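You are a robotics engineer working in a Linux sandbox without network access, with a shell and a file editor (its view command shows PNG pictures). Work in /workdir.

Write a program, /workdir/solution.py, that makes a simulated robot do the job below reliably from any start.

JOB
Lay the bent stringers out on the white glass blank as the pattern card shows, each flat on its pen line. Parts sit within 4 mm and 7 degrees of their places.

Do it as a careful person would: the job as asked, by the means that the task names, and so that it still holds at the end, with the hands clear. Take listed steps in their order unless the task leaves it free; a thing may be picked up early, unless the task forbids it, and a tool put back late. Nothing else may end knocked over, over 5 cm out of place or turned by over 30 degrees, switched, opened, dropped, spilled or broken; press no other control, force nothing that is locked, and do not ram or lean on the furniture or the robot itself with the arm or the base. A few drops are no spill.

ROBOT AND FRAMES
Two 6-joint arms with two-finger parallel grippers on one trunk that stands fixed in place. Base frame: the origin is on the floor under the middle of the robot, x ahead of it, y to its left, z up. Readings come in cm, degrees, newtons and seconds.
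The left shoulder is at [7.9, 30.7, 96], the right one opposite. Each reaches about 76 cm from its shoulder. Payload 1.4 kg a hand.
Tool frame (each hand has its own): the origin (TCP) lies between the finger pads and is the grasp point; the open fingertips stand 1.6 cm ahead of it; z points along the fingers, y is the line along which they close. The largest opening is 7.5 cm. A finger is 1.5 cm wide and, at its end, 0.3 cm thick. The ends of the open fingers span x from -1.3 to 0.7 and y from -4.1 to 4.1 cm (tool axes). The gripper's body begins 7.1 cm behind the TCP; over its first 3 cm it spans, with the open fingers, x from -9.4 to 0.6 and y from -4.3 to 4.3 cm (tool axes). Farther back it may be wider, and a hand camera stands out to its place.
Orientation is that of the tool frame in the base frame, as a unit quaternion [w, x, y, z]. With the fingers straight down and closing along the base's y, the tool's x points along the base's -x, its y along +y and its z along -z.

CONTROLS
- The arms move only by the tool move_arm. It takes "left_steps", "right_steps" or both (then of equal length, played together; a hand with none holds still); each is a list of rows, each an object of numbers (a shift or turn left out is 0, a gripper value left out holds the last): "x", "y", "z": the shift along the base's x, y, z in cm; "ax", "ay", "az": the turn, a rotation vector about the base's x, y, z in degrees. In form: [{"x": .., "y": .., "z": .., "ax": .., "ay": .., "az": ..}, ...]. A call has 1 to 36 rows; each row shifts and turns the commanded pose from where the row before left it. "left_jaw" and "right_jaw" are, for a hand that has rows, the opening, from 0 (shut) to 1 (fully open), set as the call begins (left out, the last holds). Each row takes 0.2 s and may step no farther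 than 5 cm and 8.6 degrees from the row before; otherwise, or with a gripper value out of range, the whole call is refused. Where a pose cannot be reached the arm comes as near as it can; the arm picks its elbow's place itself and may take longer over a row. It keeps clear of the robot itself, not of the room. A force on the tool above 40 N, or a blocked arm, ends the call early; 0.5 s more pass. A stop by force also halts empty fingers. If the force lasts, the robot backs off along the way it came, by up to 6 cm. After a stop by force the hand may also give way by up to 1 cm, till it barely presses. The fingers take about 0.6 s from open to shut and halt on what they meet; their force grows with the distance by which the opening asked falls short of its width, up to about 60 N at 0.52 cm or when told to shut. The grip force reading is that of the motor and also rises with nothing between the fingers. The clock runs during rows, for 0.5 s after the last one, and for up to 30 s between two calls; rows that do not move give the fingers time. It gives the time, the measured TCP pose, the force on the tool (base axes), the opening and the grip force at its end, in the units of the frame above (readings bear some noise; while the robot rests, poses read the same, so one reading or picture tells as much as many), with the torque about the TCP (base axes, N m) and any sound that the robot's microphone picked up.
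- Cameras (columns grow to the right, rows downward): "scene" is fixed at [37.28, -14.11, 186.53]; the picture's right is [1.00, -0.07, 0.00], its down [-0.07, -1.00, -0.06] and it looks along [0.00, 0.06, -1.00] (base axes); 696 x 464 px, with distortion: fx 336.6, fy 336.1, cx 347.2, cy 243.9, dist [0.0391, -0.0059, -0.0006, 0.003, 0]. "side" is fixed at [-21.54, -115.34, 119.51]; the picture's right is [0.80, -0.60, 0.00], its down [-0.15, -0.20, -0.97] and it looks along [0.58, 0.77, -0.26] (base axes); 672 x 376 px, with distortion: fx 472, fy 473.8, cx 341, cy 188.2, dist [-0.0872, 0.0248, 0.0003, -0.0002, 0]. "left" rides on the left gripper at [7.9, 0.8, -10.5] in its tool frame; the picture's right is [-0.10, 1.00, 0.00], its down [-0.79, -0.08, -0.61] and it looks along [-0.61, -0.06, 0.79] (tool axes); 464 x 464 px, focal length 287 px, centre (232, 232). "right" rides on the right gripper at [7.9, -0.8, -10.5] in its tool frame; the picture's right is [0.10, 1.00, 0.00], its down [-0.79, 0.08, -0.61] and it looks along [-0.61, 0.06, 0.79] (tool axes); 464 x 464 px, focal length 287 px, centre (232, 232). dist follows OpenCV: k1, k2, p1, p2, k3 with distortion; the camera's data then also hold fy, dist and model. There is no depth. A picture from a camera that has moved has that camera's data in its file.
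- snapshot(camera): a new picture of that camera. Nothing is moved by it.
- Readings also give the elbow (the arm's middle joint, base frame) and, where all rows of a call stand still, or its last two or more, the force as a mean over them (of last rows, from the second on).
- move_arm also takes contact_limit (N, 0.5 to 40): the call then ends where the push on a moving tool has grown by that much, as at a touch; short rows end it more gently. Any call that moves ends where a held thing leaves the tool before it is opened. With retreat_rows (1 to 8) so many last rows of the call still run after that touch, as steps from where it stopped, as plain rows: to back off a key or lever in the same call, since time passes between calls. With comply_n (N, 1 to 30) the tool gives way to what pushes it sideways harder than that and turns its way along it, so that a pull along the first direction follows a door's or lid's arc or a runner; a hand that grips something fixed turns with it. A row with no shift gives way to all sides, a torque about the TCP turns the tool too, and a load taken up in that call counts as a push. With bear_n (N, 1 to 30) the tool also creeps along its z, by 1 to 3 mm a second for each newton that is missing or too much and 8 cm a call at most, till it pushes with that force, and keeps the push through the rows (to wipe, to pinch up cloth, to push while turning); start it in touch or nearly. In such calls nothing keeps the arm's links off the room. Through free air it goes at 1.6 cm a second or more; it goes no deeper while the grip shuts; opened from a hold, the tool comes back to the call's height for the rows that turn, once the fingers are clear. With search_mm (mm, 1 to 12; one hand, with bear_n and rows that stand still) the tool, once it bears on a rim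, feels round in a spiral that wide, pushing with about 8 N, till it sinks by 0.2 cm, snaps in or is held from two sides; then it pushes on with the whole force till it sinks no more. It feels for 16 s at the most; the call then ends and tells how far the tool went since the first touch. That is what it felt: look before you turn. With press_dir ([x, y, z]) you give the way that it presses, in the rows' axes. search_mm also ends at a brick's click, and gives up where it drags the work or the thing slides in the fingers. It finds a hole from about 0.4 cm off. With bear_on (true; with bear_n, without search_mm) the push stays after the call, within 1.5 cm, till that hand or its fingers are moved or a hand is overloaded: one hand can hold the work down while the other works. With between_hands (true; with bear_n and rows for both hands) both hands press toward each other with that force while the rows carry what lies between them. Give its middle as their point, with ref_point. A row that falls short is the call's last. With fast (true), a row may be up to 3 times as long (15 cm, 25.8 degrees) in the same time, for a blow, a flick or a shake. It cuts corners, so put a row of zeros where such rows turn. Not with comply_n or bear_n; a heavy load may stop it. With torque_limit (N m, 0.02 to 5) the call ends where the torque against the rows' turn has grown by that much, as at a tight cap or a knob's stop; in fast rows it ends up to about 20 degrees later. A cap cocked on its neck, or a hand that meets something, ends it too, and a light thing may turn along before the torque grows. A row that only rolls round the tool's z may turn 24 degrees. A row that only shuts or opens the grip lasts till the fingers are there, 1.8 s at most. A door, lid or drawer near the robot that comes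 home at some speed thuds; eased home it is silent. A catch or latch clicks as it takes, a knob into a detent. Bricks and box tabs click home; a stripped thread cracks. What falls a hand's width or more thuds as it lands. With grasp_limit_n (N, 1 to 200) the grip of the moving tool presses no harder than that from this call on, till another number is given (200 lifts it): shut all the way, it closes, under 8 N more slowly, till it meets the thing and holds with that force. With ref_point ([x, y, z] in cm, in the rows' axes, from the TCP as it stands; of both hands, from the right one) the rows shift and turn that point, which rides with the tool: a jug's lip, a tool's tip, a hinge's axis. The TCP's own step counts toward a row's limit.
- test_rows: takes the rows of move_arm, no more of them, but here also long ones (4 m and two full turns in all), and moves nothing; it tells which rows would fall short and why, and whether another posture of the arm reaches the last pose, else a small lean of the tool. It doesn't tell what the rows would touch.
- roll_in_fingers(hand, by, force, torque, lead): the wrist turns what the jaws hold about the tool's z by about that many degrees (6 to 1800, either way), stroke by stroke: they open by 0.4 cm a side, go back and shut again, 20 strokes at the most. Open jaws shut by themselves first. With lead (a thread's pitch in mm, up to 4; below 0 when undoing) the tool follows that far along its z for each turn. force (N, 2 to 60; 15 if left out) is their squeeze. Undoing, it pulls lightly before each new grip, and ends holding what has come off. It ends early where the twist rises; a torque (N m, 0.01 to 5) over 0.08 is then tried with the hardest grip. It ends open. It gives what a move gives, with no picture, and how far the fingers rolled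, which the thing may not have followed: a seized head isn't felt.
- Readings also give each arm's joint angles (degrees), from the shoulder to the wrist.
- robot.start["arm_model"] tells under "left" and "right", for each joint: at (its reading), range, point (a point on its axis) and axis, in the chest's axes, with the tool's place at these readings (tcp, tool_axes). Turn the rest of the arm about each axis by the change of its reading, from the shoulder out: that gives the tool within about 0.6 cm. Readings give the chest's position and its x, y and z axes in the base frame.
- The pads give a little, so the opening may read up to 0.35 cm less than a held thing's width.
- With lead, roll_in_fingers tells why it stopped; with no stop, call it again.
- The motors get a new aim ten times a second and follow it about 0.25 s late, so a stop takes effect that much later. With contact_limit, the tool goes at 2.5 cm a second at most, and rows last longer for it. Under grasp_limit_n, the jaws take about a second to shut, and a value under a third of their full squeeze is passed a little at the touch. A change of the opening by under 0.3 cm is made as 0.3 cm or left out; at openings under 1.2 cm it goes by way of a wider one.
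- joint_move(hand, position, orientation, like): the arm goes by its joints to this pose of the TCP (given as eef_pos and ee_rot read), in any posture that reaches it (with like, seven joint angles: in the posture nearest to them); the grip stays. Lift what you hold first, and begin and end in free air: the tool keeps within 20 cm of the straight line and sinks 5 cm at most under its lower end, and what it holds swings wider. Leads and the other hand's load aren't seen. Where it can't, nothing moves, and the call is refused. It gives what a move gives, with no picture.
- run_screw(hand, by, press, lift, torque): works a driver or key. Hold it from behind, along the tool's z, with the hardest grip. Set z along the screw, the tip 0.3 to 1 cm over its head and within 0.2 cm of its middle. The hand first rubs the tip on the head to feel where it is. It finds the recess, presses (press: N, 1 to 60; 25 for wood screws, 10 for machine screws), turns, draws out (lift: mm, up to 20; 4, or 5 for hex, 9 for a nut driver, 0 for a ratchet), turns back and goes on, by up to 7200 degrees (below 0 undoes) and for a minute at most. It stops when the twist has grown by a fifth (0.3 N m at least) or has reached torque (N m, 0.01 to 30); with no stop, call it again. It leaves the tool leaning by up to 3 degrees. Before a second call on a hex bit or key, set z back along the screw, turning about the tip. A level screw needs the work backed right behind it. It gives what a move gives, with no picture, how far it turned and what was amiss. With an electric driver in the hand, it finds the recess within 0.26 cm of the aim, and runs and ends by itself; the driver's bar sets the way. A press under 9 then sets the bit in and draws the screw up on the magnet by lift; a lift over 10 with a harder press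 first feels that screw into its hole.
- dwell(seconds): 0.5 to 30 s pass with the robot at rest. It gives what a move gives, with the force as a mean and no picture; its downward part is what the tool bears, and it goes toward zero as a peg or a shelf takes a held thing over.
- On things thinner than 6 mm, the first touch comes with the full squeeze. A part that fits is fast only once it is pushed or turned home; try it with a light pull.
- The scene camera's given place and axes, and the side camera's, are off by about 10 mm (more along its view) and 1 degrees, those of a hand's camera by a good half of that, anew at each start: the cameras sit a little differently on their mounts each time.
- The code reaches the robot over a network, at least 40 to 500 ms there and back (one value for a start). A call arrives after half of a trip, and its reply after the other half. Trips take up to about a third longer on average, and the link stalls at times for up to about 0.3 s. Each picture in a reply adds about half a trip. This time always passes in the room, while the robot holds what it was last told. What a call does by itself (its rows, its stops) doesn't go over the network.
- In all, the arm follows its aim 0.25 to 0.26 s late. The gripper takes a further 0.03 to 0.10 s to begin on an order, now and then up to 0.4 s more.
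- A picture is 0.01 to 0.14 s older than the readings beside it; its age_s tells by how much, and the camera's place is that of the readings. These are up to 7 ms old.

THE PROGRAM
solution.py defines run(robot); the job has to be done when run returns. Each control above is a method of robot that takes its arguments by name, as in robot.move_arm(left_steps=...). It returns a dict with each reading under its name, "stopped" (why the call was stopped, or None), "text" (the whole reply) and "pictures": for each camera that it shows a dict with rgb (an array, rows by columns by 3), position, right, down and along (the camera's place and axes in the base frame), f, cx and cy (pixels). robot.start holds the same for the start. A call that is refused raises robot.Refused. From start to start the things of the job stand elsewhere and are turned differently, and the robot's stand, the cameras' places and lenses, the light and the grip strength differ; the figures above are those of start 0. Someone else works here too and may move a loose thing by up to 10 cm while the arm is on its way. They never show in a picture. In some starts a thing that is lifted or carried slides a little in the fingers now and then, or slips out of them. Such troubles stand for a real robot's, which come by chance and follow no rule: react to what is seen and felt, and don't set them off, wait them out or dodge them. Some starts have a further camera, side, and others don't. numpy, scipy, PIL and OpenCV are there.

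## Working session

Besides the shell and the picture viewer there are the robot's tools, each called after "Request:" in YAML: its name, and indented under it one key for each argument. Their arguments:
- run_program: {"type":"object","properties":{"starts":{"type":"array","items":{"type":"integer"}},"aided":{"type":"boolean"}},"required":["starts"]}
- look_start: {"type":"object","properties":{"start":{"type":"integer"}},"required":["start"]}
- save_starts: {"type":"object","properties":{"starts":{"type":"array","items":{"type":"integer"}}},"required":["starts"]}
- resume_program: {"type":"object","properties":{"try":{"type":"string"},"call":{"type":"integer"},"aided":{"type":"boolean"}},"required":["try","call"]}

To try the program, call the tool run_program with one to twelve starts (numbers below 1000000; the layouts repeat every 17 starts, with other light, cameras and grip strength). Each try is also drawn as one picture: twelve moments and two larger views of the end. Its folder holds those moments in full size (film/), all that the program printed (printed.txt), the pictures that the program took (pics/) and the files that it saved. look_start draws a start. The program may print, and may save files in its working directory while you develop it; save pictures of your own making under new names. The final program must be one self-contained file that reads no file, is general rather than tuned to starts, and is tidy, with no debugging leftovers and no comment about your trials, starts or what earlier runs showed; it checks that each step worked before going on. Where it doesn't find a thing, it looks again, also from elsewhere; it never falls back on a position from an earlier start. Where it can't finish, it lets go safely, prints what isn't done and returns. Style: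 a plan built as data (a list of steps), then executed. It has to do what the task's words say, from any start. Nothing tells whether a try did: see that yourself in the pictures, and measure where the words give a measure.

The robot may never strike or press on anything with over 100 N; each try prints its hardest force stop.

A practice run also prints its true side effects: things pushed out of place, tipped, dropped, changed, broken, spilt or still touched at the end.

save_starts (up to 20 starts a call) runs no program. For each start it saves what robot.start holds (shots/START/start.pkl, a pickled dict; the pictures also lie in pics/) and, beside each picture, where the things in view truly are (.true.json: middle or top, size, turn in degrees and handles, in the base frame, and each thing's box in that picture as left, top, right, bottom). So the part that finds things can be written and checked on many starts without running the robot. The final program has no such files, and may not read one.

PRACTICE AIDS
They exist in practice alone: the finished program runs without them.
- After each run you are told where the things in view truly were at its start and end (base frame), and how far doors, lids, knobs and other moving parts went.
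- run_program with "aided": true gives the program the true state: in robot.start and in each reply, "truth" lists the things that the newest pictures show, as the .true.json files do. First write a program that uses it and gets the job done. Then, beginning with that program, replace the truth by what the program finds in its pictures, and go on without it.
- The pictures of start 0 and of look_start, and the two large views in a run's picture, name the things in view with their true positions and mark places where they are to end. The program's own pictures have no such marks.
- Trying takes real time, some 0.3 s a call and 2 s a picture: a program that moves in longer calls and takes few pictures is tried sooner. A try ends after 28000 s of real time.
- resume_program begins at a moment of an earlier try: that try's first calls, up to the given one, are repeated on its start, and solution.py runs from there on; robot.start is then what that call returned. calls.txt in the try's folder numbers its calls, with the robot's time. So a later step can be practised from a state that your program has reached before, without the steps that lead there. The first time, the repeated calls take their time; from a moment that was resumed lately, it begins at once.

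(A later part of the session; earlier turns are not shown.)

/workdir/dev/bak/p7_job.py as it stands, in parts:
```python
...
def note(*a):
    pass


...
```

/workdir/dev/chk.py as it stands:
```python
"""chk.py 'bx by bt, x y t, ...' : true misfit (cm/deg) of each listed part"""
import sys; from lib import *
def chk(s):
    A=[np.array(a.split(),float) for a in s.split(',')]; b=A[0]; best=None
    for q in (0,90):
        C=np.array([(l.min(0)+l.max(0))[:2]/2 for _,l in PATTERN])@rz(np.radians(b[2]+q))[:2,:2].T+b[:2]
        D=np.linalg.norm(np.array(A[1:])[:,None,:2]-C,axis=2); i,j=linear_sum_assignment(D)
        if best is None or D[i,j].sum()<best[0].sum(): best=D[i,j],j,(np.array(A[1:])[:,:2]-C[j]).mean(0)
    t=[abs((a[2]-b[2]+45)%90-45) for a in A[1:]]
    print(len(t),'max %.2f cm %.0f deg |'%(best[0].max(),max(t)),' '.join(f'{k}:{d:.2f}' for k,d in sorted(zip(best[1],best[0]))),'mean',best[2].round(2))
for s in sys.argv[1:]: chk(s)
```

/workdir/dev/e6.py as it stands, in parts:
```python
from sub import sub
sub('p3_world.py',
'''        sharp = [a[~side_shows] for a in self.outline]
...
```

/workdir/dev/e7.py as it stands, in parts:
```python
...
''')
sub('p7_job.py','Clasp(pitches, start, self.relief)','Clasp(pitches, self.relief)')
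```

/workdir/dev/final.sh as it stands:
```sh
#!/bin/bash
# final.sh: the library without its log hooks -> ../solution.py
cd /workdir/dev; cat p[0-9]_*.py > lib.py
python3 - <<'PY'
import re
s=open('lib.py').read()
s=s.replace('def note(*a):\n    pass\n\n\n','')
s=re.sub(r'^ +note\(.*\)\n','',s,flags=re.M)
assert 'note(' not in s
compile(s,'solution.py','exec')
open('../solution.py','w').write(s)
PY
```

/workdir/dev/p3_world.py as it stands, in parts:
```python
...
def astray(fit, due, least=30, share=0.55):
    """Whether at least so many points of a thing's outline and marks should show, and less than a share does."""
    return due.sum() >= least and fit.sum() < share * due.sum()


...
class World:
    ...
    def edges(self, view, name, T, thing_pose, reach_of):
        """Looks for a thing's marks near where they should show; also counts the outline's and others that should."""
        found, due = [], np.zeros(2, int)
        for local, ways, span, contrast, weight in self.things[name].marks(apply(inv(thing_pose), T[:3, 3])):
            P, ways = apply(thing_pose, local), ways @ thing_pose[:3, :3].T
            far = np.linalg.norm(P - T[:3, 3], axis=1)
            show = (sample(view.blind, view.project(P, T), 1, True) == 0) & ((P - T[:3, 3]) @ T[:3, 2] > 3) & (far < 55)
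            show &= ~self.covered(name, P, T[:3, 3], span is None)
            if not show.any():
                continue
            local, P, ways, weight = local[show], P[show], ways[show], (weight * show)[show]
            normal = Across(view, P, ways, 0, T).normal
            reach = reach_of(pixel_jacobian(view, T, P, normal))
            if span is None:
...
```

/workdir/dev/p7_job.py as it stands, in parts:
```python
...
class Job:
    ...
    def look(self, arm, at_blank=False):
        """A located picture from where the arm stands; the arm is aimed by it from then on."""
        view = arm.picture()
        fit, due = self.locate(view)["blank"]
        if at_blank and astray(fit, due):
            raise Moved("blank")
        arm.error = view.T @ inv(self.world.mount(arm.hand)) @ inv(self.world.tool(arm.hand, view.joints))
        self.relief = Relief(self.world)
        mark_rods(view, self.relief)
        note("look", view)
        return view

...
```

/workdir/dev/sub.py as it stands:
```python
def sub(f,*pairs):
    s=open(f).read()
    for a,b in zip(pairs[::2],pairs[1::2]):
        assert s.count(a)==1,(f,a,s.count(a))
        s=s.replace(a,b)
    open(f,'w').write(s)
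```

```bash
cd /workdir/dev; python3 - <<'E'
from sub import sub
sub('p7_job.py',"if at_blank and astray(fit, due):","if at_blank and (astray(fit, due) or astray(fit, due, 12, 0.15)):")
sub('p3_world.py','''        """Looks for a thing's marks near where they should show; also counts the outline's and others that should."""
''','''        """Looks for a thing's marks near where they should show; also counts the outline's and others that should.

        Glare weakens an outline and may wash other marks out altogether.
        """
''')
E
./final.sh; diff ../solution.py bak/final_031.py; awk 'length>120' ../solution.py | wc -l; grep -c "note(\|pickle\|INJECT" ../solution.py; cp ../solution.py bak/final_034.py
```

```text
256d255
<         self.glare = cv2.dilate((grey > 252).astype(np.uint8), disc(2))
558,561c557
<         """Looks for a thing's marks near where they should show; also counts the outline's and others that should.
< 
<         Glare weakens an outline and may wash other marks out altogether.
<         """
---
>         """Looks for a thing's marks near where they should show; also counts the outline's and others that should."""
586,587c582
<             glare = sample(view.glare, cut.uv, 0, True) > 0
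<             offset, height = cut.peaks(response, least > contrast * (1 - 0.6 * glare[:, None]), reach)
---
>             offset, height = cut.peaks(response, least > contrast, reach)
590,591c585
<             washed_out = glare & (sort == 1)
<             due[sort[0]] += (ok | np.isfinite(least[:, abs(cut.offsets) < 1]).all(1) & ~washed_out).sum()
---
>             due[sort[0]] += (ok | np.isfinite(least[:, abs(cut.offsets) < 1]).all(1)).sum()
1854c1848
<         if at_blank and (astray(fit, due) or astray(fit, due, 12, 0.15)):
---
>         if at_blank and astray(fit, due):
0
0
```

Request:
run_program:
  starts: [80,81,82,83,84,85]

```text
start 80: the program ran to its end; ended at 1002 s after 549 calls; force stops 0; side effects: none; picture: runs/034_start80/film.png
truly, at the start (base frame, cm): white glass blank middle [38.6, -12.3, 74.5], turned 92.0 degrees; long corner stringer middle [33.2, -1.6, 74.9], turned -133.0 degrees; long corner stringer middle [46.2, 34.4, 74.9], turned 10.0 degrees; long corner stringer middle [34.2, 2.7, 74.6], turned 101.0 degrees; long corner stringer middle [47.2, 26.3, 75.8], turned -67.0 degrees; hook stringer middle [29.7, 20.9, 75.8], turned -112.0 degrees; hook stringer middle [37.1, 17.9, 75.8], turned -112.0 degrees; short corner stringer middle [33.7, -27.7, 75.0], turned -167.0 degrees; short corner stringer middle [32.6, -11.2, 74.9], turned 41.0 degrees; short corner stringer middle [49.1, -14.3, 74.9], turned -23.0 degrees; short corner stringer middle [41.9, -31.8, 75.8], turned -44.0 degrees; square loop stringer middle [36.7, -48.2, 75.6], turned 123.0 degrees; square loop stringer middle [33.0, -32.9, 75.8], turned 176.0 degrees; zigzag stringer middle [38.0, -43.5, 75.8], turned -89.0 degrees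; zigzag stringer middle [42.8, -43.4, 75.8], turned -89.0 degrees; ribbed cooling slab middle [34.3, -38.6, 74.8], turned -89.0 degrees
truly, at the end (base frame, cm): white glass blank middle [38.6, -12.3, 74.5], turned 92.0 degrees; long corner stringer middle [31.8, -19.5, 74.9], turned -177.0 degrees; long corner stringer middle [45.8, -19.2, 74.9], turned -88.0 degrees; long corner stringer middle [31.4, -5.6, 74.9], turned 92.0 degrees; long corner stringer middle [45.5, -5.1, 74.9], turned 2.0 degrees; hook stringer middle [39.5, -13.1, 74.9], turned 2.0 degrees; hook stringer middle [37.6, -11.5, 74.9], turned -177.0 degrees; short corner stringer middle [30.7, -20.7, 74.9], turned -178.0 degrees; short corner stringer middle [30.0, -4.3, 74.9], turned 92.0 degrees; short corner stringer middle [46.5, -3.9, 74.9], turned 2.0 degrees; short corner stringer middle [47.1, -20.2, 74.9], turned -88.0 degrees; square loop stringer middle [30.6, -12.6, 74.9], turned -178.0 degrees; square loop stringer middle [46.7, -11.9, 74.9], turned 3.0 degrees; zigzag stringer middle [38.4, -5.1, 74.9], turned 92.0 degrees; zigzag stringer middle [38.8, -19.6, 74.9], turned -88.0 degrees; ribbed cooling slab middle [34.3, -38.6, 74.8], turned -88.0 degrees

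start 81: the program ran to its end; ended at 737 s after 458 calls; force stops 0; side effects: none; picture: runs/034_start81/film.png
truly, at the start (base frame, cm): white glass blank middle [43.5, -2.5, 74.5], turned -90.0 degrees; long corner stringer middle [34.8, 26.4, 75.4], turned 163.0 degrees; long corner stringer middle [40.0, 36.5, 75.4], turned 146.0 degrees; long corner stringer middle [38.8, 25.3, 75.8], turned 132.0 degrees; long corner stringer middle [53.6, 29.2, 75.8], turned -54.0 degrees; hook stringer middle [37.8, 20.0, 75.8], turned -99.0 degrees; hook stringer middle [45.7, 18.7, 75.8], turned -99.0 degrees; short corner stringer middle [39.4, -9.6, 74.9], turned -41.0 degrees; short corner stringer middle [31.5, -43.4, 74.1], turned 179.0 degrees; short corner stringer middle [52.5, -39.8, 75.7], turned 53.0 degrees; short corner stringer middle [49.6, -26.8, 75.8], turned -32.0 degrees; square loop stringer middle [36.3, -45.6, 75.1], turned 13.0 degrees; square loop stringer middle [40.1, -30.0, 75.8], turned 165.0 degrees; zigzag stringer middle [48.1, -39.1, 75.8], turned -77.0 degrees; zigzag stringer middle [52.8, -38.0, 75.8], turned -77.0 degrees; ribbed cooling slab middle [44.6, 25.9, 74.8], turned -99.0 degrees
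truly, at the end (base frame, cm): white glass blank middle [43.5, -2.5, 74.5], turned -90.0 degrees; long corner stringer middle [36.7, -9.6, 74.9], turned 180.0 degrees; long corner stringer middle [50.5, 4.4, 74.9], turned 1.0 degrees; long corner stringer middle [36.4, 4.5, 74.9], turned 90.0 degrees; long corner stringer middle [50.6, -9.6, 74.9], turned -90.0 degrees; hook stringer middle [44.2, -3.2, 74.9], turned 0.0 degrees; hook stringer middle [42.6, -1.7, 74.9], turned -180.0 degrees; short corner stringer middle [35.2, -10.7, 74.9], turned -180.0 degrees; short corner stringer middle [51.7, -10.5, 74.9], turned -90.0 degrees; short corner stringer middle [51.6, 5.6, 74.9], turned 0.0 degrees; short corner stringer middle [35.3, 5.7, 74.9], turned 91.0 degrees; square loop stringer middle [51.8, -2.5, 74.9], turned 0.0 degrees; square loop stringer middle [35.5, -2.5, 74.9], turned 180.0 degrees; zigzag stringer middle [43.5, -9.7, 74.9], turned -90.0 degrees; zigzag stringer middle [43.6, 4.6, 74.9], turned 91.0 degrees; matchbox middle [38.0, 65.0, 74.9], turned -20.0 degrees

start 82: the program ran to its end; ended at 868 s after 520 calls; force stops 0; side effects: none; picture: runs/034_start82/film.png
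truly, at the start (base frame, cm): white glass blank middle [49.6, -2.8, 74.5], turned -90.0 degrees; long corner stringer middle [48.0, 22.6, 75.9], turned -14.0 degrees; long corner stringer middle [38.3, 10.3, 75.1], turned -46.0 degrees; long corner stringer middle [41.8, 5.6, 74.5], turned 180.0 degrees; long corner stringer middle [56.6, 30.4, 75.8], turned -45.0 degrees; hook stringer middle [42.6, 18.7, 75.8], turned -90.0 degrees; hook stringer middle [50.6, 18.8, 75.8], turned -90.0 degrees; short corner stringer middle [53.2, 2.4, 74.9], turned 20.0 degrees; short corner stringer middle [47.1, -13.6, 74.9], turned -96.0 degrees; short corner stringer middle [36.0, 1.1, 74.2], turned -58.0 degrees; short corner stringer middle [55.1, -32.6, 75.8], turned -33.0 degrees; square loop stringer middle [60.9, -44.1, 75.1], turned 22.0 degrees; square loop stringer middle [49.0, 0.5, 74.9], turned -72.0 degrees; zigzag stringer middle [53.4, -44.9, 75.8], turned -78.0 degrees; zigzag stringer middle [58.1, -43.8, 75.8], turned -78.0 degrees; ribbed cooling slab middle [48.9, -40.7, 74.8], turned -78.0 degrees
truly, at the end (base frame, cm): white glass blank middle [49.6, -2.8, 74.5], turned -90.0 degrees; long corner stringer middle [42.4, 4.1, 74.9], turned 90.0 degrees; long corner stringer middle [56.5, -9.8, 74.9], turned -90.0 degrees; long corner stringer middle [42.6, -9.8, 74.9], turned -180.0 degrees; long corner stringer middle [56.4, 4.1, 74.9], turned 0.0 degrees; hook stringer middle [50.4, -3.7, 74.9], turned 0.0 degrees; hook stringer middle [48.9, -2.0, 74.9], turned -180.0 degrees; short corner stringer middle [41.2, 5.4, 74.9], turned 91.0 degrees; short corner stringer middle [58.0, -11.0, 74.9], turned -89.0 degrees; short corner stringer middle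 [57.7, 5.4, 74.9], turned 1.0 degrees; short corner stringer middle [41.4, -10.9, 74.9], turned -180.0 degrees; square loop stringer middle [57.6, -2.7, 74.9], turned 1.0 degrees; square loop stringer middle [41.4, -2.8, 74.9], turned -180.0 degrees; zigzag stringer middle [49.6, 4.2, 74.9], turned 90.0 degrees; zigzag stringer middle [49.6, -10.0, 74.9], turned -90.0 degrees; matchbox middle [43.0, 60.0, 74.9], turned -20.0 degrees

start 83: the program ran to its end; ended at 866 s after 438 calls; force stops 0; side effects: none; picture: runs/034_start83/film.png
truly, at the start (base frame, cm): white glass blank middle [28.6, -16.6, 74.5], turned -92.0 degrees; long corner stringer middle [19.4, 13.7, 74.7], turned -59.0 degrees; long corner stringer middle [43.2, -9.8, 74.8], turned 27.0 degrees; long corner stringer middle [26.8, -22.1, 74.9], turned -105.0 degrees; long corner stringer middle [38.4, 21.3, 75.8], turned -33.0 degrees; hook stringer middle [27.1, 6.9, 75.8], turned -78.0 degrees; hook stringer middle [34.9, 8.6, 75.8], turned -78.0 degrees; short corner stringer middle [23.8, -59.1, 75.1], turned -131.0 degrees; short corner stringer middle [20.8, -39.4, 74.1], turned -96.0 degrees; short corner stringer middle [44.7, -53.6, 74.1], turned 175.0 degrees; short corner stringer middle [38.9, -44.7, 75.8], turned -50.0 degrees; square loop stringer middle [32.8, -22.6, 74.9], turned -175.0 degrees; square loop stringer middle [41.6, -49.0, 75.4], turned -14.0 degrees; zigzag stringer middle [33.8, -55.9, 75.8], turned -95.0 degrees; zigzag stringer middle [38.6, -56.3, 75.8], turned -95.0 degrees; ribbed cooling slab middle [30.7, -50.7, 74.8], turned -95.0 degrees
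truly, at the end (base frame, cm): white glass blank middle [28.6, -16.6, 74.5], turned -92.0 degrees; long corner stringer middle [35.3, -23.8, 74.9], turned -92.0 degrees; long corner stringer middle [35.7, -9.7, 74.9], turned -2.0 degrees; long corner stringer middle [21.4, -23.6, 74.9], turned 178.0 degrees; long corner stringer middle [21.7, -9.4, 74.9], turned 88.0 degrees; hook stringer middle [27.5, -15.7, 74.9], turned 178.0 degrees; hook stringer middle [29.6, -17.3, 74.9], turned -2.0 degrees; short corner stringer middle [37.1, -8.5, 74.9], turned -2.0 degrees; short corner stringer middle [20.2, -24.6, 74.9], turned 178.0 degrees; short corner stringer middle [36.5, -25.0, 74.9], turned -92.0 degrees; short corner stringer middle [20.7, -8.1, 74.9], turned 89.0 degrees; square loop stringer middle [20.6, -16.3, 74.9], turned 178.0 degrees; square loop stringer middle [36.7, -17.0, 74.9], turned -2.0 degrees; zigzag stringer middle [28.7, -9.4, 74.9], turned 88.0 degrees; zigzag stringer middle [28.3, -23.7, 74.9], turned -92.0 degrees; yellow pane middle [19.0, 62.5, 80.2], turned -180.0 degrees

start 84: the program ran to its end; ended at 835 s after 429 calls; force stops 0; side effects: none; picture: runs/034_start84/film.png
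truly, at the start (base frame, cm): white glass blank middle [35.9, -8.6, 74.5], turned 87.0 degrees; long corner stringer middle [42.6, 11.7, 75.1], turned 60.0 degrees; long corner stringer middle [24.0, -3.4, 74.5], turned 75.0 degrees; long corner stringer middle [32.4, 12.7, 75.1], turned -14.0 degrees; long corner stringer middle [46.9, 26.0, 75.8], turned -58.0 degrees; hook stringer middle [30.6, 17.8, 75.8], turned -103.0 degrees; hook stringer middle [38.4, 16.0, 75.8], turned -103.0 degrees; short corner stringer middle [35.9, -20.6, 75.1], turned -10.0 degrees; short corner stringer middle [38.1, -21.8, 74.5], turned 0.0 degrees; short corner stringer middle [41.3, -49.0, 75.1], turned -144.0 degrees; short corner stringer middle [47.1, -32.4, 75.8], turned -51.0 degrees; square loop stringer middle [30.1, -26.7, 74.9], turned -163.0 degrees; square loop stringer middle [49.9, -46.3, 74.8], turned -4.0 degrees; zigzag stringer middle [41.8, -43.5, 75.8], turned -96.0 degrees; zigzag stringer middle [46.6, -44.0, 75.8], turned -96.0 degrees; ribbed cooling slab middle [38.8, -38.2, 74.8], turned -96.0 degrees
truly, at the end (base frame, cm): white glass blank middle [35.9, -8.6, 74.5], turned 87.0 degrees; long corner stringer middle [28.5, -15.1, 74.9], turned 176.0 degrees; long corner stringer middle [29.4, -1.2, 74.9], turned 87.0 degrees; long corner stringer middle [42.6, -16.1, 74.9], turned -93.0 degrees; long corner stringer middle [43.4, -2.0, 74.9], turned -3.0 degrees; hook stringer middle [36.9, -9.5, 74.9], turned -4.0 degrees; hook stringer middle [35.1, -7.8, 74.9], turned 176.0 degrees; short corner stringer middle [27.3, -16.3, 74.9], turned 177.0 degrees; short corner stringer middle [44.6, -0.9, 74.9], turned -3.0 degrees; short corner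 stringer middle [43.7, -17.2, 74.9], turned -93.0 degrees; short corner stringer middle [28.3, -0.1, 74.9], turned 87.0 degrees; square loop stringer middle [27.8, -8.0, 74.9], turned 177.0 degrees; square loop stringer middle [44.0, -9.0, 74.9], turned -3.0 degrees; zigzag stringer middle [36.4, -1.3, 74.9], turned 86.0 degrees; zigzag stringer middle [35.5, -15.8, 74.9], turned -94.0 degrees; matchbox middle [33.0, 60.0, 74.9], turned -20.0 degrees

start 85: the program ran to its end; ended at 961 s after 547 calls; force stops 0; side effects: none; picture: runs/034_start85/film.png
truly, at the start (base frame, cm): white glass blank middle [46.6, -11.2, 74.5], turned 168.0 degrees; long corner stringer middle [40.3, 14.1, 75.8], turned 152.0 degrees; long corner stringer middle [36.9, 15.8, 75.3], turned 2.0 degrees; long corner stringer middle [65.5, 16.4, 74.1], turned -91.0 degrees; long corner stringer middle [54.9, 21.6, 75.8], turned -40.0 degrees; hook stringer middle [41.8, 8.9, 75.8], turned -85.0 degrees; hook stringer middle [49.7, 9.5, 75.8], turned -85.0 degrees; short corner stringer middle [53.4, -39.0, 75.9], turned 149.0 degrees; short corner stringer middle [50.1, -46.2, 75.1], turned -160.0 degrees; short corner stringer middle [52.3, -46.4, 75.6], turned -117.0 degrees; short corner stringer middle [56.8, -40.2, 75.8], turned -62.0 degrees; square loop stringer middle [53.8, -22.9, 74.9], turned 54.0 degrees; square loop stringer middle [49.1, -37.6, 75.8], turned 134.0 degrees; zigzag stringer middle [49.4, -50.0, 75.8], turned -107.0 degrees; zigzag stringer middle [53.9, -51.4, 75.8], turned -107.0 degrees; matchbox middle [43.0, 55.0, 74.9], turned -20.0 degrees
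truly, at the end (base frame, cm): white glass blank middle [46.6, -11.2, 74.5], turned 168.0 degrees; long corner stringer middle [41.1, -3.0, 74.9], turned 78.0 degrees; long corner stringer middle [52.0, -19.6, 74.9], turned -102.0 degrees; long corner stringer middle [38.3, -16.6, 74.9], turned 168.0 degrees; long corner stringer middle [55.0, -5.9, 74.9], turned -12.0 degrees; hook stringer middle [45.7, -12.0, 74.9], turned -102.0 degrees; hook stringer middle [47.6, -10.6, 74.9], turned 78.0 degrees; short corner stringer middle [52.9, -21.0, 74.9], turned -102.0 degrees; short corner stringer middle [56.6, -4.9, 74.9], turned -12.0 degrees; short corner stringer middle [36.9, -17.7, 74.9], turned 168.0 degrees; short corner stringer middle [40.3, -1.7, 74.9], turned 78.0 degrees; square loop stringer middle [48.3, -3.3, 74.9], turned 78.0 degrees; square loop stringer middle [45.0, -19.0, 74.9], turned -102.0 degrees; zigzag stringer middle [39.5, -9.8, 74.9], turned 168.0 degrees; zigzag stringer middle [53.7, -12.8, 74.9], turned -12.0 degrees; yellow pane middle [34.0, 67.5, 80.2], turned -180.0 degrees
```

```bash
cd /workdir/dev; export OMP_NUM_THREADS=1 OPENBLAS_NUM_THREADS=1
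python3 chk.py "38.6 -12.3 92,31.8 -19.5 -177,45.8 -19.2 -88,31.4 -5.6 92,45.5 -5.1 2,39.5 -13.1 2,37.6 -11.5 -177,30.7 -20.7 -178,30.0 -4.3 92,46.5 -3.9 2,47.1 -20.2 -88,30.6 -12.6 -178,46.7 -11.9 3,38.4 -5.1 92,38.8 -19.6 -88" \
"43.5 -2.5 -90,36.7 -9.6 180,50.5 4.4 1,36.4 4.5 90,50.6 -9.6 -90,44.2 -3.2 0,42.6 -1.7 -180,35.2 -10.7 -180,51.7 -10.5 -90,51.6 5.6 0,35.3 5.7 91,51.8 -2.5 0,35.5 -2.5 180,43.5 -9.7 -90,43.6 4.6 91" \
"49.6 -2.8 -90,42.4 4.1 90,56.5 -9.8 -90,42.6 -9.8 -180,56.4 4.1 0,50.4 -3.7 0,48.9 -2.0 -180,41.2 5.4 91,58.0 -11.0 -89,57.7 5.4 1,41.4 -10.9 -180,57.6 -2.7 1,41.4 -2.8 -180,49.6 4.2 90,49.6 -10.0 -90" \
"28.6 -16.6 -92,35.3 -23.8 -92,35.7 -9.7 -2,21.4 -23.6 178,21.7 -9.4 88,27.5 -15.7 178,29.6 -17.3 -2,37.1 -8.5 -2,20.2 -24.6 178,36.5 -25.0 -92,20.7 -8.1 89,20.6 -16.3 178,36.7 -17.0 -2,28.7 -9.4 88,28.3 -23.7 -92" \
"35.9 -8.6 87,28.5 -15.1 176,29.4 -1.2 87,42.6 -16.1 -93,43.4 -2.0 -3,36.9 -9.5 -4,35.1 -7.8 176,27.3 -16.3 177,44.6 -0.9 -3,43.7 -17.2 -93,28.3 -0.1 87,27.8 -8.0 177,44.0 -9.0 -3,36.4 -1.3 86,35.5 -15.8 -94" \
"46.6 -11.2 168,41.1 -3.0 78,52.0 -19.6 -102,38.3 -16.6 168,55.0 -5.9 -12,45.7 -12.0 -102,47.6 -10.6 78,52.9 -21.0 -102,56.6 -4.9 -12,36.9 -17.7 168,40.3 -1.7 78,48.3 -3.3 78,45.0 -19.0 -102,39.5 -9.8 168,53.7 -12.8 -12"; cmp ../solution.py bak/final_034.py && echo same
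```

```text
14 max 0.15 cm 1 deg | 0:0.07 1:0.15 2:0.06 3:0.08 4:0.15 5:0.02 6:0.15 7:0.08 8:0.10 9:0.04 10:0.12 11:0.12 12:0.08 13:0.05 mean [-0.   -0.01]
14 max 0.22 cm 1 deg | 0:0.14 1:0.20 2:0.10 3:0.14 4:0.10 5:0.00 6:0.22 7:0.10 8:0.20 9:0.00 10:0.14 11:0.10 12:0.22 13:0.00 mean [ 0.01 -0.01]
14 max 0.22 cm 1 deg | 0:0.10 1:0.20 2:0.22 3:0.10 4:0.22 5:0.20 6:0.00 7:0.10 8:0.14 9:0.20 10:0.20 11:0.10 12:0.14 13:0.00 mean [-0.05 -0.02]
14 max 0.25 cm 1 deg | 0:0.07 1:0.08 2:0.20 3:0.19 4:0.15 5:0.02 6:0.25 7:0.12 8:0.12 9:0.24 10:0.15 11:0.10 12:0.18 13:0.11 mean [-0.03  0.02]
14 max 0.20 cm 1 deg | 0:0.13 1:0.20 2:0.13 3:0.06 4:0.16 5:0.04 6:0.15 7:0.10 8:0.18 9:0.15 10:0.03 11:0.03 12:0.07 13:0.17 mean [0.06 0.01]
14 max 0.27 cm 0 deg | 0:0.01 1:0.19 2:0.10 3:0.08 4:0.13 5:0.27 6:0.15 7:0.23 8:0.15 9:0.12 10:0.12 11:0.03 12:0.11 13:0.11 mean [ 0.04 -0.08]
same
```

Request:
run_program:
  starts: [86,87,88,89,90,91,92,93,94,95,96]

```text
start 86: the simulator could not run this start; take another

start 87: the program ran to its end; ended at 3059 s after 1145 calls; force stops 0; side effects: none; picture: runs/035_start87/film.png
truly, at the start (base frame, cm): white glass blank middle [49.2, 0.0, 74.6], turned -5.0 degrees; long corner stringer middle [56.7, 32.3, 75.8], turned 177.0 degrees; long corner stringer middle [53.4, 39.4, 75.0], turned 134.0 degrees; long corner stringer middle [59.0, 30.4, 75.8], turned -52.0 degrees; hook stringer middle [43.6, 20.6, 75.8], turned -97.0 degrees; hook stringer middle [51.6, 19.6, 75.8], turned -97.0 degrees; short corner stringer middle [35.6, -24.1, 75.1], turned 6.0 degrees; short corner stringer middle [41.4, -32.2, 75.4], turned -92.0 degrees; short corner stringer middle [54.5, -27.3, 75.8], turned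 -55.0 degrees; square loop stringer middle [53.4, -15.2, 74.3], turned -157.0 degrees; square loop stringer middle [57.4, -14.8, 74.4], turned -176.0 degrees; zigzag stringer middle [48.4, -38.0, 75.8], turned -100.0 degrees; zigzag stringer middle [53.1, -38.8, 75.8], turned -100.0 degrees; matchbox middle [43.0, 65.0, 74.9], turned -20.0 degrees; yellow pane middle [34.0, 77.5, 80.2], turned -180.0 degrees; ribbed cooling slab middle [45.8, -32.5, 74.8], turned -100.0 degrees
truly, at the end (base frame, cm): white glass blank middle [48.9, -0.5, 74.5], turned -5.0 degrees; long corner stringer middle [55.3, -7.9, 74.9], turned -95.0 degrees; long corner stringer middle [42.5, 7.0, 74.9], turned 85.0 degrees; long corner stringer middle [56.4, 5.9, 74.9], turned -5.0 degrees; long corner stringer middle [41.3, -7.0, 74.9], turned 176.0 degrees; hook stringer middle [48.0, -1.4, 74.9], turned -95.0 degrees; hook stringer middle [44.4, -14.3, 74.3], turned 176.0 degrees; short corner stringer middle [57.7, 6.9, 74.9], turned -4.0 degrees; short corner stringer middle [56.5, -9.3, 74.9], turned -94.0 degrees; short corner stringer middle [40.1, -8.1, 74.9], turned 176.0 degrees; short corner stringer middle [41.4, 8.1, 74.9], turned 87.0 degrees; square loop stringer middle [49.6, 7.7, 74.9], turned 86.0 degrees; square loop stringer middle [48.4, -8.5, 74.9], turned -93.0 degrees; zigzag stringer middle [41.7, 0.0, 74.9], turned 176.0 degrees; zigzag stringer middle [56.2, -1.0, 74.9], turned -4.0 degrees; matchbox middle [43.0, 65.0, 74.9], turned -20.0 degrees
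Not done: one of the orange lines has no stringer on it

start 88: the program ran to its end; ended at 888 s after 431 calls; force stops 0; side effects: none; picture: runs/035_start88/film.png
truly, at the start (base frame, cm): white glass blank middle [43.5, -12.5, 74.5], turned -90.0 degrees; long corner stringer middle [48.4, 15.4, 74.8], turned 38.0 degrees; long corner stringer middle [40.9, 13.2, 76.0], turned 99.0 degrees; long corner stringer middle [45.1, -15.6, 74.9], turned -150.0 degrees; long corner stringer middle [49.5, 20.0, 75.8], turned -49.0 degrees; hook stringer middle [34.6, 9.4, 75.8], turned -94.0 degrees; hook stringer middle [42.6, 8.8, 75.8], turned -94.0 degrees; short corner stringer middle [33.6, -6.6, 74.9], turned 113.0 degrees; short corner stringer middle [49.9, -10.9, 75.0], turned -71.0 degrees; short corner stringer middle [37.3, -15.7, 74.9], turned 76.0 degrees; short corner stringer middle [49.6, -32.9, 75.8], turned -41.0 degrees; square loop stringer middle [49.6, -12.0, 74.9], turned 136.0 degrees; square loop stringer middle [40.6, -18.7, 74.9], turned -168.0 degrees; zigzag stringer middle [46.3, -44.8, 75.8], turned -86.0 degrees; zigzag stringer middle [51.0, -44.4, 75.8], turned -86.0 degrees; matchbox middle [38.0, 55.0, 74.9], turned -20.0 degrees
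truly, at the end (base frame, cm): white glass blank middle [43.5, -12.5, 74.5], turned -90.0 degrees; long corner stringer middle [36.6, -5.4, 74.9], turned 90.0 degrees; long corner stringer middle [36.5, -19.3, 74.9], turned -179.0 degrees; long corner stringer middle [50.6, -19.4, 74.9], turned -90.0 degrees; long corner stringer middle [50.4, -5.4, 74.9], turned 0.0 degrees; hook stringer middle [42.6, -11.7, 74.9], turned -179.0 degrees; hook stringer middle [44.4, -13.4, 74.9], turned 1.0 degrees; short corner stringer middle [35.3, -4.3, 74.9], turned 90.0 degrees; short corner stringer middle [51.8, -4.2, 74.9], turned 0.0 degrees; short corner stringer middle [35.3, -20.6, 74.9], turned -180.0 degrees; short corner stringer middle [51.7, -20.5, 74.9], turned -90.0 degrees; square loop stringer middle [51.6, -12.6, 74.9], turned 0.0 degrees; square loop stringer middle [35.5, -12.6, 74.9], turned 180.0 degrees; zigzag stringer middle [43.4, -19.8, 74.9], turned -90.0 degrees; zigzag stringer middle [43.4, -5.5, 74.9], turned 90.0 degrees; yellow pane middle [29.0, 67.5, 80.2], turned -180.0 degrees

start 89: the program ran to its end; ended at 929 s after 446 calls; force stops 0; side effects: none; picture: runs/035_start89/film.png
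truly, at the start (base frame, cm): white glass blank middle [37.9, -0.6, 74.5], turned -93.0 degrees; long corner stringer middle [39.1, 13.1, 75.6], turned -44.0 degrees; long corner stringer middle [32.7, 23.9, 76.0], turned -92.0 degrees; long corner stringer middle [25.2, 5.5, 74.9], turned -120.0 degrees; long corner stringer middle [46.7, 32.2, 75.8], turned -48.0 degrees; hook stringer middle [32.1, 21.3, 75.8], turned -93.0 degrees; hook stringer middle [40.1, 20.9, 75.8], turned -93.0 degrees; short corner stringer middle [48.3, -30.4, 74.1], turned 125.0 degrees; short corner stringer middle [30.5, -3.4, 74.9], turned 180.0 degrees; short corner stringer middle [45.4, 6.2, 74.9], turned -126.0 degrees; short corner stringer middle [41.1, -28.3, 75.8], turned -33.0 degrees; square loop stringer middle [47.8, -13.4, 74.6], turned -123.0 degrees; square loop stringer middle [34.5, -1.0, 74.9], turned 87.0 degrees; zigzag stringer middle [39.5, -40.5, 75.8], turned -78.0 degrees; zigzag stringer middle [44.2, -39.5, 75.8], turned -78.0 degrees; ribbed cooling slab middle [38.2, 27.9, 74.8], turned -93.0 degrees
truly, at the end (base frame, cm): white glass blank middle [37.9, -0.6, 74.5], turned -93.0 degrees; long corner stringer middle [30.6, -7.2, 74.9], turned 177.0 degrees; long corner stringer middle [31.3, 6.7, 74.9], turned 86.0 degrees; long corner stringer middle [45.1, 6.1, 74.9], turned -2.0 degrees; long corner stringer middle [44.6, -7.9, 74.9], turned -92.0 degrees; hook stringer middle [37.0, 0.3, 74.9], turned 177.0 degrees; hook stringer middle [38.8, -1.4, 74.9], turned -2.0 degrees; short corner stringer middle [29.3, -8.4, 74.9], turned 177.0 degrees; short corner stringer middle [45.7, -9.3, 74.9], turned -93.0 degrees; short corner stringer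 middle [46.5, 7.3, 74.9], turned -2.0 degrees; short corner stringer middle [30.1, 7.9, 74.9], turned 87.0 degrees; square loop stringer middle [29.7, -0.2, 74.9], turned 177.0 degrees; square loop stringer middle [46.0, -1.1, 74.9], turned -3.0 degrees; zigzag stringer middle [38.2, 6.8, 74.9], turned 88.0 degrees; zigzag stringer middle [37.5, -7.7, 74.9], turned -93.0 degrees; ribbed cooling slab middle [35.0, -36.3, 74.8], turned -78.0 degrees

start 90: the program ran to its end; ended at 858 s after 426 calls; force stops 0; side effects: none; picture: runs/035_start90/film.png
truly, at the start (base frame, cm): white glass blank middle [43.5, -2.5, 74.5], turned -90.0 degrees; long corner stringer middle [32.1, 21.0, 76.2], turned -6.0 degrees; long corner stringer middle [41.5, 10.8, 75.0], turned 170.0 degrees; long corner stringer middle [39.6, 5.8, 74.6], turned 172.0 degrees; long corner stringer middle [49.4, 28.5, 75.8], turned -57.0 degrees; hook stringer middle [33.1, 20.2, 75.8], turned -102.0 degrees; hook stringer middle [40.9, 18.5, 75.8], turned -102.0 degrees; short corner stringer middle [29.6, -11.1, 74.2], turned -75.0 degrees; short corner stringer middle [35.6, -7.6, 75.0], turned -31.0 degrees; short corner stringer middle [49.8, -26.7, 75.8], turned 9.0 degrees; short corner stringer middle [49.2, -26.2, 75.8], turned -38.0 degrees; square loop stringer middle [49.7, -8.2, 74.9], turned -156.0 degrees; square loop stringer middle [35.8, -11.5, 74.9], turned 6.0 degrees; zigzag stringer middle [46.4, -38.3, 75.8], turned -83.0 degrees; zigzag stringer middle [51.2, -37.7, 75.8], turned -83.0 degrees; ribbed cooling slab middle [42.4, -33.7, 74.8], turned -83.0 degrees
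truly, at the end (base frame, cm): white glass blank middle [43.5, -2.5, 74.5], turned -90.0 degrees; long corner stringer middle [50.4, -9.6, 74.9], turned -90.0 degrees; long corner stringer middle [36.5, 4.5, 74.9], turned 90.0 degrees; long corner stringer middle [36.6, -9.5, 74.9], turned 179.0 degrees; long corner stringer middle [50.5, 4.5, 74.9], turned -1.0 degrees; hook stringer middle [42.7, -1.6, 74.9], turned -180.0 degrees; hook stringer middle [44.4, -3.2, 74.9], turned 0.0 degrees; short corner stringer middle [35.3, -10.8, 74.9], turned 179.0 degrees; short corner stringer middle [35.3, 5.7, 74.9], turned 90.0 degrees; short corner stringer middle [51.6, -10.8, 74.9], turned -90.0 degrees; short corner stringer middle [51.9, 5.9, 74.9], turned 1.0 degrees; square loop stringer middle [35.5, -2.4, 74.9], turned -180.0 degrees; square loop stringer middle [51.6, -2.6, 74.9], turned 0.0 degrees; zigzag stringer middle [43.6, 4.5, 74.9], turned 90.0 degrees; zigzag stringer middle [43.4, -9.9, 74.9], turned -90.0 degrees; ribbed cooling slab middle [42.4, -33.7, 74.8], turned -83.0 degrees

start 91: the program ran to its end; ended at 1146 s after 518 calls; force stops 0; side effects: none; picture: runs/035_start91/film.png
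truly, at the start (base frame, cm): white glass blank middle [48.5, -2.5, 74.5], turned -90.0 degrees; long corner stringer middle [58.9, 36.3, 75.3], turned -96.0 degrees; long corner stringer middle [34.2, 36.6, 74.1], turned -110.0 degrees; long corner stringer middle [55.9, 33.0, 75.7], turned 142.0 degrees; long corner stringer middle [54.8, 30.6, 75.8], turned -49.0 degrees; hook stringer middle [39.9, 20.2, 75.8], turned -95.0 degrees; hook stringer middle [47.8, 19.5, 75.8], turned -95.0 degrees; short corner stringer middle [45.1, -29.8, 75.7], turned -88.0 degrees; short corner stringer middle [61.3, -37.8, 74.1], turned -3.0 degrees; short corner stringer middle [33.1, -20.3, 74.1], turned -118.0 degrees; short corner stringer middle [56.4, -24.8, 75.8], turned -48.0 degrees; square loop stringer middle [61.8, -35.5, 74.1], turned 71.0 degrees; square loop stringer middle [60.3, 1.3, 74.7], turned 19.0 degrees; zigzag stringer middle [51.6, -36.1, 75.8], turned -93.0 degrees; zigzag stringer middle [56.4, -36.4, 75.8], turned -93.0 degrees; ribbed cooling slab middle [46.2, 26.6, 74.8], turned -95.0 degrees
truly, at the end (base frame, cm): white glass blank middle [48.5, -2.5, 74.5], turned -90.0 degrees; long corner stringer middle [41.6, 4.5, 74.9], turned 91.0 degrees; long corner stringer middle [55.6, -9.6, 74.9], turned -90.0 degrees; long corner stringer middle [41.3, -9.5, 74.9], turned -179.0 degrees; long corner stringer middle [55.5, 4.5, 74.9], turned 0.0 degrees; hook stringer middle [49.3, -3.2, 74.9], turned -1.0 degrees; hook stringer middle [47.5, -1.6, 74.9], turned 179.0 degrees; short corner stringer middle [56.7, -10.6, 74.9], turned -90.0 degrees; short corner stringer middle [40.3, 5.9, 74.9], turned 90.0 degrees; short corner stringer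 middle [40.4, -10.8, 74.9], turned -180.0 degrees; short corner stringer middle [56.7, 5.8, 74.9], turned 2.0 degrees; square loop stringer middle [40.3, -2.4, 74.9], turned -180.0 degrees; square loop stringer middle [56.4, -2.5, 74.9], turned -1.0 degrees; zigzag stringer middle [48.4, 4.7, 74.9], turned 90.0 degrees; zigzag stringer middle [48.4, -9.7, 74.9], turned -89.0 degrees; matchbox middle [43.0, 65.0, 74.9], turned -20.0 degrees
Trouble: the fingers do not hold the black stringer; they are 0.00 cm apart

start 92: the program ran to its end; ended at 876 s after 444 calls; force stops 0; side effects: none; picture: runs/035_start92/film.png
truly, at the start (base frame, cm): white glass blank middle [43.5, -7.5, 74.5], turned -90.0 degrees; long corner stringer middle [52.4, 32.0, 75.2], turned -62.0 degrees; long corner stringer middle [38.5, 31.3, 75.4], turned 49.0 degrees; long corner stringer middle [51.3, 10.0, 74.7], turned 178.0 degrees; long corner stringer middle [52.7, 27.8, 75.8], turned -55.0 degrees; hook stringer middle [36.8, 18.8, 75.8], turned -100.0 degrees; hook stringer middle [44.6, 17.4, 75.8], turned -100.0 degrees; short corner stringer middle [48.4, -26.2, 75.7], turned -175.0 degrees; short corner stringer middle [29.7, -11.1, 74.5], turned 77.0 degrees; short corner stringer middle [33.1, -17.7, 74.9], turned 145.0 degrees; short corner stringer middle [49.9, -27.5, 75.8], turned -41.0 degrees; square loop stringer middle [46.5, -25.0, 75.7], turned -177.0 degrees; square loop stringer middle [34.4, -18.2, 75.0], turned 146.0 degrees; zigzag stringer middle [46.6, -39.4, 75.8], turned -86.0 degrees; zigzag stringer middle [51.4, -39.0, 75.8], turned -86.0 degrees; matchbox middle [38.0, 60.0, 74.9], turned -20.0 degrees
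truly, at the end (base frame, cm): white glass blank middle [43.6, -7.5, 74.5], turned -90.0 degrees; long corner stringer middle [36.7, -14.5, 74.9], turned 180.0 degrees; long corner stringer middle [50.6, -14.3, 74.9], turned -90.0 degrees; long corner stringer middle [36.5, -0.4, 74.9], turned 89.0 degrees; long corner stringer middle [50.5, -0.6, 74.9], turned 0.0 degrees; hook stringer middle [42.6, -6.7, 74.9], turned 180.0 degrees; hook stringer middle [44.6, -8.2, 74.9], turned 0.0 degrees; short corner stringer middle [35.4, -15.8, 74.9], turned 180.0 degrees; short corner stringer middle [35.4, 0.7, 74.9], turned 89.0 degrees; short corner stringer middle [51.8, -15.7, 74.9], turned -89.0 degrees; short corner stringer middle [51.7, 0.6, 74.9], turned 0.0 degrees; square loop stringer middle [35.6, -7.5, 74.9], turned -180.0 degrees; square loop stringer middle [51.8, -7.5, 74.9], turned 0.0 degrees; zigzag stringer middle [43.6, -0.3, 74.9], turned 90.0 degrees; zigzag stringer middle [43.6, -14.6, 74.9], turned -90.0 degrees; matchbox middle [38.0, 60.0, 74.9], turned -20.0 degrees
Trouble: the fingers do not hold the green stringer; they are 0.00 cm apart

start 93: the program ran to its end; ended at 1822 s after 846 calls; force stops 1, the hardest at 42 N; side effects: none; picture: runs/035_start93/film.png
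truly, at the start (base frame, cm): white glass blank middle [32.2, -12.6, 74.8], turned -64.0 degrees; long corner stringer middle [37.9, 6.1, 75.0], turned 63.0 degrees; long corner stringer middle [37.9, 3.1, 74.7], turned 170.0 degrees; long corner stringer middle [40.8, 20.7, 75.8], turned -45.0 degrees; hook stringer middle [26.7, 9.1, 75.8], turned -90.0 degrees; hook stringer middle [34.7, 9.1, 75.8], turned -90.0 degrees; short corner stringer middle [26.6, -50.1, 75.1], turned -28.0 degrees; short corner stringer middle [40.6, -40.1, 76.0], turned -47.0 degrees; short corner stringer middle [38.9, -35.8, 75.8], turned -28.0 degrees; square loop stringer middle [28.9, -52.0, 75.5], turned -69.0 degrees; zigzag stringer middle [38.2, -48.1, 75.8], turned -73.0 degrees; zigzag stringer middle [42.8, -46.7, 75.8], turned -73.0 degrees; ribbed cooling slab middle [33.4, -44.3, 74.8], turned -73.0 degrees; ribbed cooling slab middle [32.5, 16.0, 74.8], turned -90.0 degrees; pattern card middle [56.7, -12.5, 88.3], turned -90.0 degrees
truly, at the end (base frame, cm): white glass blank middle [32.2, -13.0, 74.5], turned -63.0 degrees; long corner stringer middle [22.7, -9.8, 74.9], turned 117.0 degrees; long corner stringer middle [41.6, -16.1, 74.9], turned -63.0 degrees; long corner stringer middle [29.0, -22.3, 74.9], turned -154.0 degrees; long corner stringer middle [35.2, -3.8, 74.9], turned 26.0 degrees; hook stringer middle [33.4, -13.4, 74.9], turned 27.0 degrees; hook stringer middle [30.9, -12.8, 74.9], turned -154.0 degrees; short corner stringer middle [21.3, -9.5, 74.9], turned 116.0 degrees; short corner stringer middle [43.2, -16.6, 74.9], turned -63.0 degrees; short corner stringer middle [35.9, -2.1, 74.9], turned 27.0 degrees; short corner stringer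 middle [28.4, -24.0, 74.9], turned -154.0 degrees; square loop stringer middle [25.1, -16.7, 74.9], turned -153.0 degrees; square loop stringer middle [39.5, -9.6, 74.9], turned 26.0 degrees; zigzag stringer middle [28.9, -6.6, 74.9], turned 116.0 degrees; zigzag stringer middle [35.3, -19.4, 74.9], turned -64.0 degrees; matchbox middle [28.0, 55.0, 74.9], turned -20.0 degrees
Trouble: the arm stopped: stopped in row 5 (left hand): the force on the tool passed its limit at 42 N (the readings are from after the stop); the commanded pose is now the measured one

start 94: the program did not end by itself; ended at 124 s after 64 calls; force stops 0; side effects: none; picture: runs/035_start94/film.png
truly, at the start (base frame, cm): white glass blank middle [38.9, -17.0, 74.6], turned 1.0 degrees; long corner stringer middle [55.8, 21.1, 74.9], turned -33.0 degrees; long corner stringer middle [45.9, -15.8, 75.1], turned -74.0 degrees; long corner stringer middle [50.6, 18.5, 75.8], turned -56.0 degrees; hook stringer middle [34.4, 10.0, 75.8], turned -101.0 degrees; hook stringer middle [42.3, 8.4, 75.8], turned -101.0 degrees; short corner stringer middle [51.9, -15.1, 74.3], turned 60.0 degrees; short corner stringer middle [52.7, -12.4, 74.3], turned 5.0 degrees; short corner stringer middle [47.0, -3.7, 74.3], turned 26.0 degrees; short corner stringer middle [53.0, -36.7, 75.8], turned -43.0 degrees; square loop stringer middle [33.5, -32.6, 74.6], turned -149.0 degrees; square loop stringer middle [41.8, -31.3, 74.8], turned 127.0 degrees; zigzag stringer middle [49.1, -48.4, 75.8], turned -88.0 degrees; zigzag stringer middle [53.9, -48.3, 75.8], turned -88.0 degrees; matchbox middle [38.0, 55.0, 74.9], turned -20.0 degrees; yellow pane middle [29.0, 67.5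, 80.2], turned -180.0 degrees
truly, at the end (base frame, cm): white glass blank middle [38.9, -17.0, 74.6], turned 1.0 degrees; long corner stringer middle [55.8, 21.1, 74.9], turned -33.0 degrees; long corner stringer middle [45.9, -15.8, 75.1], turned -74.0 degrees; long corner stringer middle [50.6, 18.5, 75.8], turned -56.0 degrees; hook stringer middle [34.4, 10.0, 75.8], turned -101.0 degrees; hook stringer middle [42.3, 8.4, 75.8], turned -101.0 degrees; short corner stringer middle [51.9, -15.1, 74.3], turned 60.0 degrees; short corner stringer middle [52.7, -12.4, 74.3], turned 5.0 degrees; short corner stringer middle [47.0, -3.7, 74.3], turned 26.0 degrees; short corner stringer middle [53.0, -36.7, 75.8], turned -43.0 degrees; square loop stringer middle [33.5, -32.6, 74.6], turned -149.0 degrees; square loop stringer middle [41.8, -31.3, 74.8], turned 127.0 degrees; zigzag stringer middle [49.1, -48.4, 75.8], turned -88.0 degrees; zigzag stringer middle [53.9, -48.3, 75.8], turned -88.0 degrees; pattern card middle [65.9, -9.4, 88.3], turned -91.0 degrees; ribbed cooling slab middle [45.5, -43.5, 74.8], turned -88.0 degrees

start 95: the program ran to its end; ended at 3564 s after 1674 calls; force stops 1, the hardest at 40 N; side effects: none; picture: runs/035_start95/film.png
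truly, at the start (base frame, cm): white glass blank middle [42.8, -11.5, 74.7], turned -18.0 degrees; long corner stringer middle [47.2, 2.3, 74.2], turned 2.0 degrees; long corner stringer middle [46.3, -5.4, 75.2], turned 151.0 degrees; long corner stringer middle [37.9, 6.4, 74.1], turned 40.0 degrees; long corner stringer middle [53.2, 21.9, 75.8], turned -47.0 degrees; hook stringer middle [38.8, 10.7, 75.8], turned -91.0 degrees; hook stringer middle [46.8, 10.5, 75.8], turned -91.0 degrees; short corner stringer middle [52.8, -57.1, 74.1], turned -108.0 degrees; short corner stringer middle [39.6, -29.0, 74.9], turned 119.0 degrees; short corner stringer middle [34.3, -22.6, 74.2], turned 11.0 degrees; short corner stringer middle [51.1, -33.2, 75.8], turned -47.0 degrees; square loop stringer middle [31.6, -49.9, 74.6], turned -140.0 degrees; zigzag stringer middle [46.6, -44.7, 75.8], turned -92.0 degrees; zigzag stringer middle [51.4, -44.8, 75.8], turned -92.0 degrees; ribbed cooling slab middle [43.2, -39.6, 74.8], turned -92.0 degrees; ribbed cooling slab middle [44.7, 17.4, 74.8], turned -92.0 degrees
truly, at the end (base frame, cm): white glass blank middle [40.9, -29.0, 74.5], turned -9.0 degrees; long corner stringer middle [47.5, -18.2, 76.4], turned -116.0 degrees; long corner stringer middle [48.6, -23.6, 75.0], turned -8.0 degrees; long corner stringer middle [33.0, -34.9, 74.8], turned 173.0 degrees; long corner stringer middle [35.3, -21.1, 75.1], turned 79.0 degrees; hook stringer middle [41.6, -28.5, 74.9], turned 81.0 degrees; hook stringer middle [40.0, -29.7, 74.9], turned -99.0 degrees; short corner stringer middle [47.9, -38.2, 74.8], turned -99.0 degrees; short corner stringer middle [31.5, -35.9, 74.8], turned 172.0 degrees; short corner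 stringer middle [34.2, -19.7, 75.1], turned 79.0 degrees; short corner stringer middle [49.9, -22.6, 75.1], turned -7.0 degrees; square loop stringer middle [39.6, -36.5, 74.8], turned -100.0 degrees; square loop stringer middle [41.9, -20.8, 75.1], turned 82.0 degrees; zigzag stringer middle [47.8, -30.2, 74.9], turned -8.0 degrees; zigzag stringer middle [33.9, -28.0, 74.9], turned 170.0 degrees; yellow pane middle [34.0, 67.5, 80.2], turned -180.0 degrees
Trouble: the arm stopped: stopped in row 1 (right hand): the force on the tool passed its limit at 40 N (the readings are from after the stop); the commanded pose is now the measured one
Trouble: the arm stopped: stopped in row 17 (right hand): the held thing left the tool; the commanded pose is now the measured one
Trouble: the blank is not where it was
Trouble: the right slab is not where it was
Trouble: the red stringer is not where it was
Trouble: the fingers do not hold the orange stringer; they are 0.00 cm apart
Trouble: the fingers do not hold the blue stringer; they are 0.00 cm apart
Trouble: the blank slipped from the hands
Trouble: the right slab is not where it was
Trouble: the blank slipped from the hands
Trouble: the blank slipped from the hands
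Trouble: the arm fell short of its pose
Trouble: the blank slipped from the hands
Trouble: the arm fell short of its pose
Trouble: the blank slipped from the hands
Not done: put the blank back
Trouble: the blank slipped from the hands
Trouble: the arm fell short of its pose
Trouble: the blank slipped from the hands
Trouble: the arm fell short of its pose
Trouble: the blank slipped from the hands
Trouble: the arm fell short of its pose
Not done: put the blank back
Trouble: the blank slipped from the hands
Trouble: the blank slipped from the hands
Trouble: the blank slipped from the hands
Trouble: the arm fell short of its pose
Not done: put the blank back
Trouble: the blank slipped from the hands
Trouble: the arm fell short of its pose
Trouble: the blank slipped from the hands
Trouble: the arm fell short of its pose
Trouble: the blank slipped from the hands
Trouble: the arm fell short of its pose
Not done: put the blank back
Not done: one of the black lines has no stringer on it
Not done: one of the blue lines has no stringer on it

start 96: the program did not end by itself; ended at 135 s after 64 calls; force stops 0; side effects: none; picture: runs/035_start96/film.png
truly, at the start (base frame, cm): white glass blank middle [47.6, -5.9, 74.5], turned 174.0 degrees; long corner stringer middle [41.4, 7.8, 75.0], turned 76.0 degrees; long corner stringer middle [57.9, 32.1, 75.1], turned 2.0 degrees; long corner stringer middle [55.3, 33.7, 74.6], turned 111.0 degrees; long corner stringer middle [60.0, 24.4, 75.8], turned -47.0 degrees; hook stringer middle [45.4, 13.5, 75.8], turned -92.0 degrees; hook stringer middle [53.4, 13.1, 75.8], turned -92.0 degrees; short corner stringer middle [32.9, -38.9, 74.1], turned -103.0 degrees; short corner stringer middle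 [54.8, -10.6, 74.9], turned -46.0 degrees; short corner stringer middle [59.1, -26.2, 74.1], turned -161.0 degrees; short corner stringer middle [57.6, -31.4, 75.8], turned -49.0 degrees; square loop stringer middle [51.5, -10.7, 75.0], turned 107.0 degrees; square loop stringer middle [50.2, -45.2, 75.5], turned -97.0 degrees; zigzag stringer middle [52.7, -42.7, 75.8], turned -94.0 degrees; zigzag stringer middle [57.4, -43.0, 75.8], turned -94.0 degrees; ribbed cooling slab middle [51.5, 20.1, 74.8], turned -92.0 degrees
truly, at the end (base frame, cm): white glass blank middle [47.6, -5.9, 74.5], turned 174.0 degrees; long corner stringer middle [41.4, 7.8, 75.0], turned 76.0 degrees; long corner stringer middle [57.9, 32.1, 75.1], turned 2.0 degrees; long corner stringer middle [55.3, 33.7, 74.6], turned 111.0 degrees; long corner stringer middle [60.0, 24.4, 75.8], turned -47.0 degrees; hook stringer middle [45.4, 13.5, 75.8], turned -92.0 degrees; hook stringer middle [53.4, 13.1, 75.8], turned -92.0 degrees; short corner stringer middle [32.9, -38.9, 74.1], turned -103.0 degrees; short corner stringer middle [54.8, -10.6, 74.9], turned -46.0 degrees; short corner stringer middle [59.1, -26.2, 74.1], turned -161.0 degrees; short corner stringer middle [57.6, -31.4, 75.8], turned -49.0 degrees; square loop stringer middle [51.5, -10.7, 75.0], turned 107.0 degrees; square loop stringer middle [50.2, -45.2, 75.5], turned -97.0 degrees; zigzag stringer middle [52.7, -42.7, 75.8], turned -94.0 degrees; zigzag stringer middle [57.4, -43.0, 75.8], turned -94.0 degrees; pattern card middle [71.7, -7.5, 88.3], turned -90.0 degrees
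```

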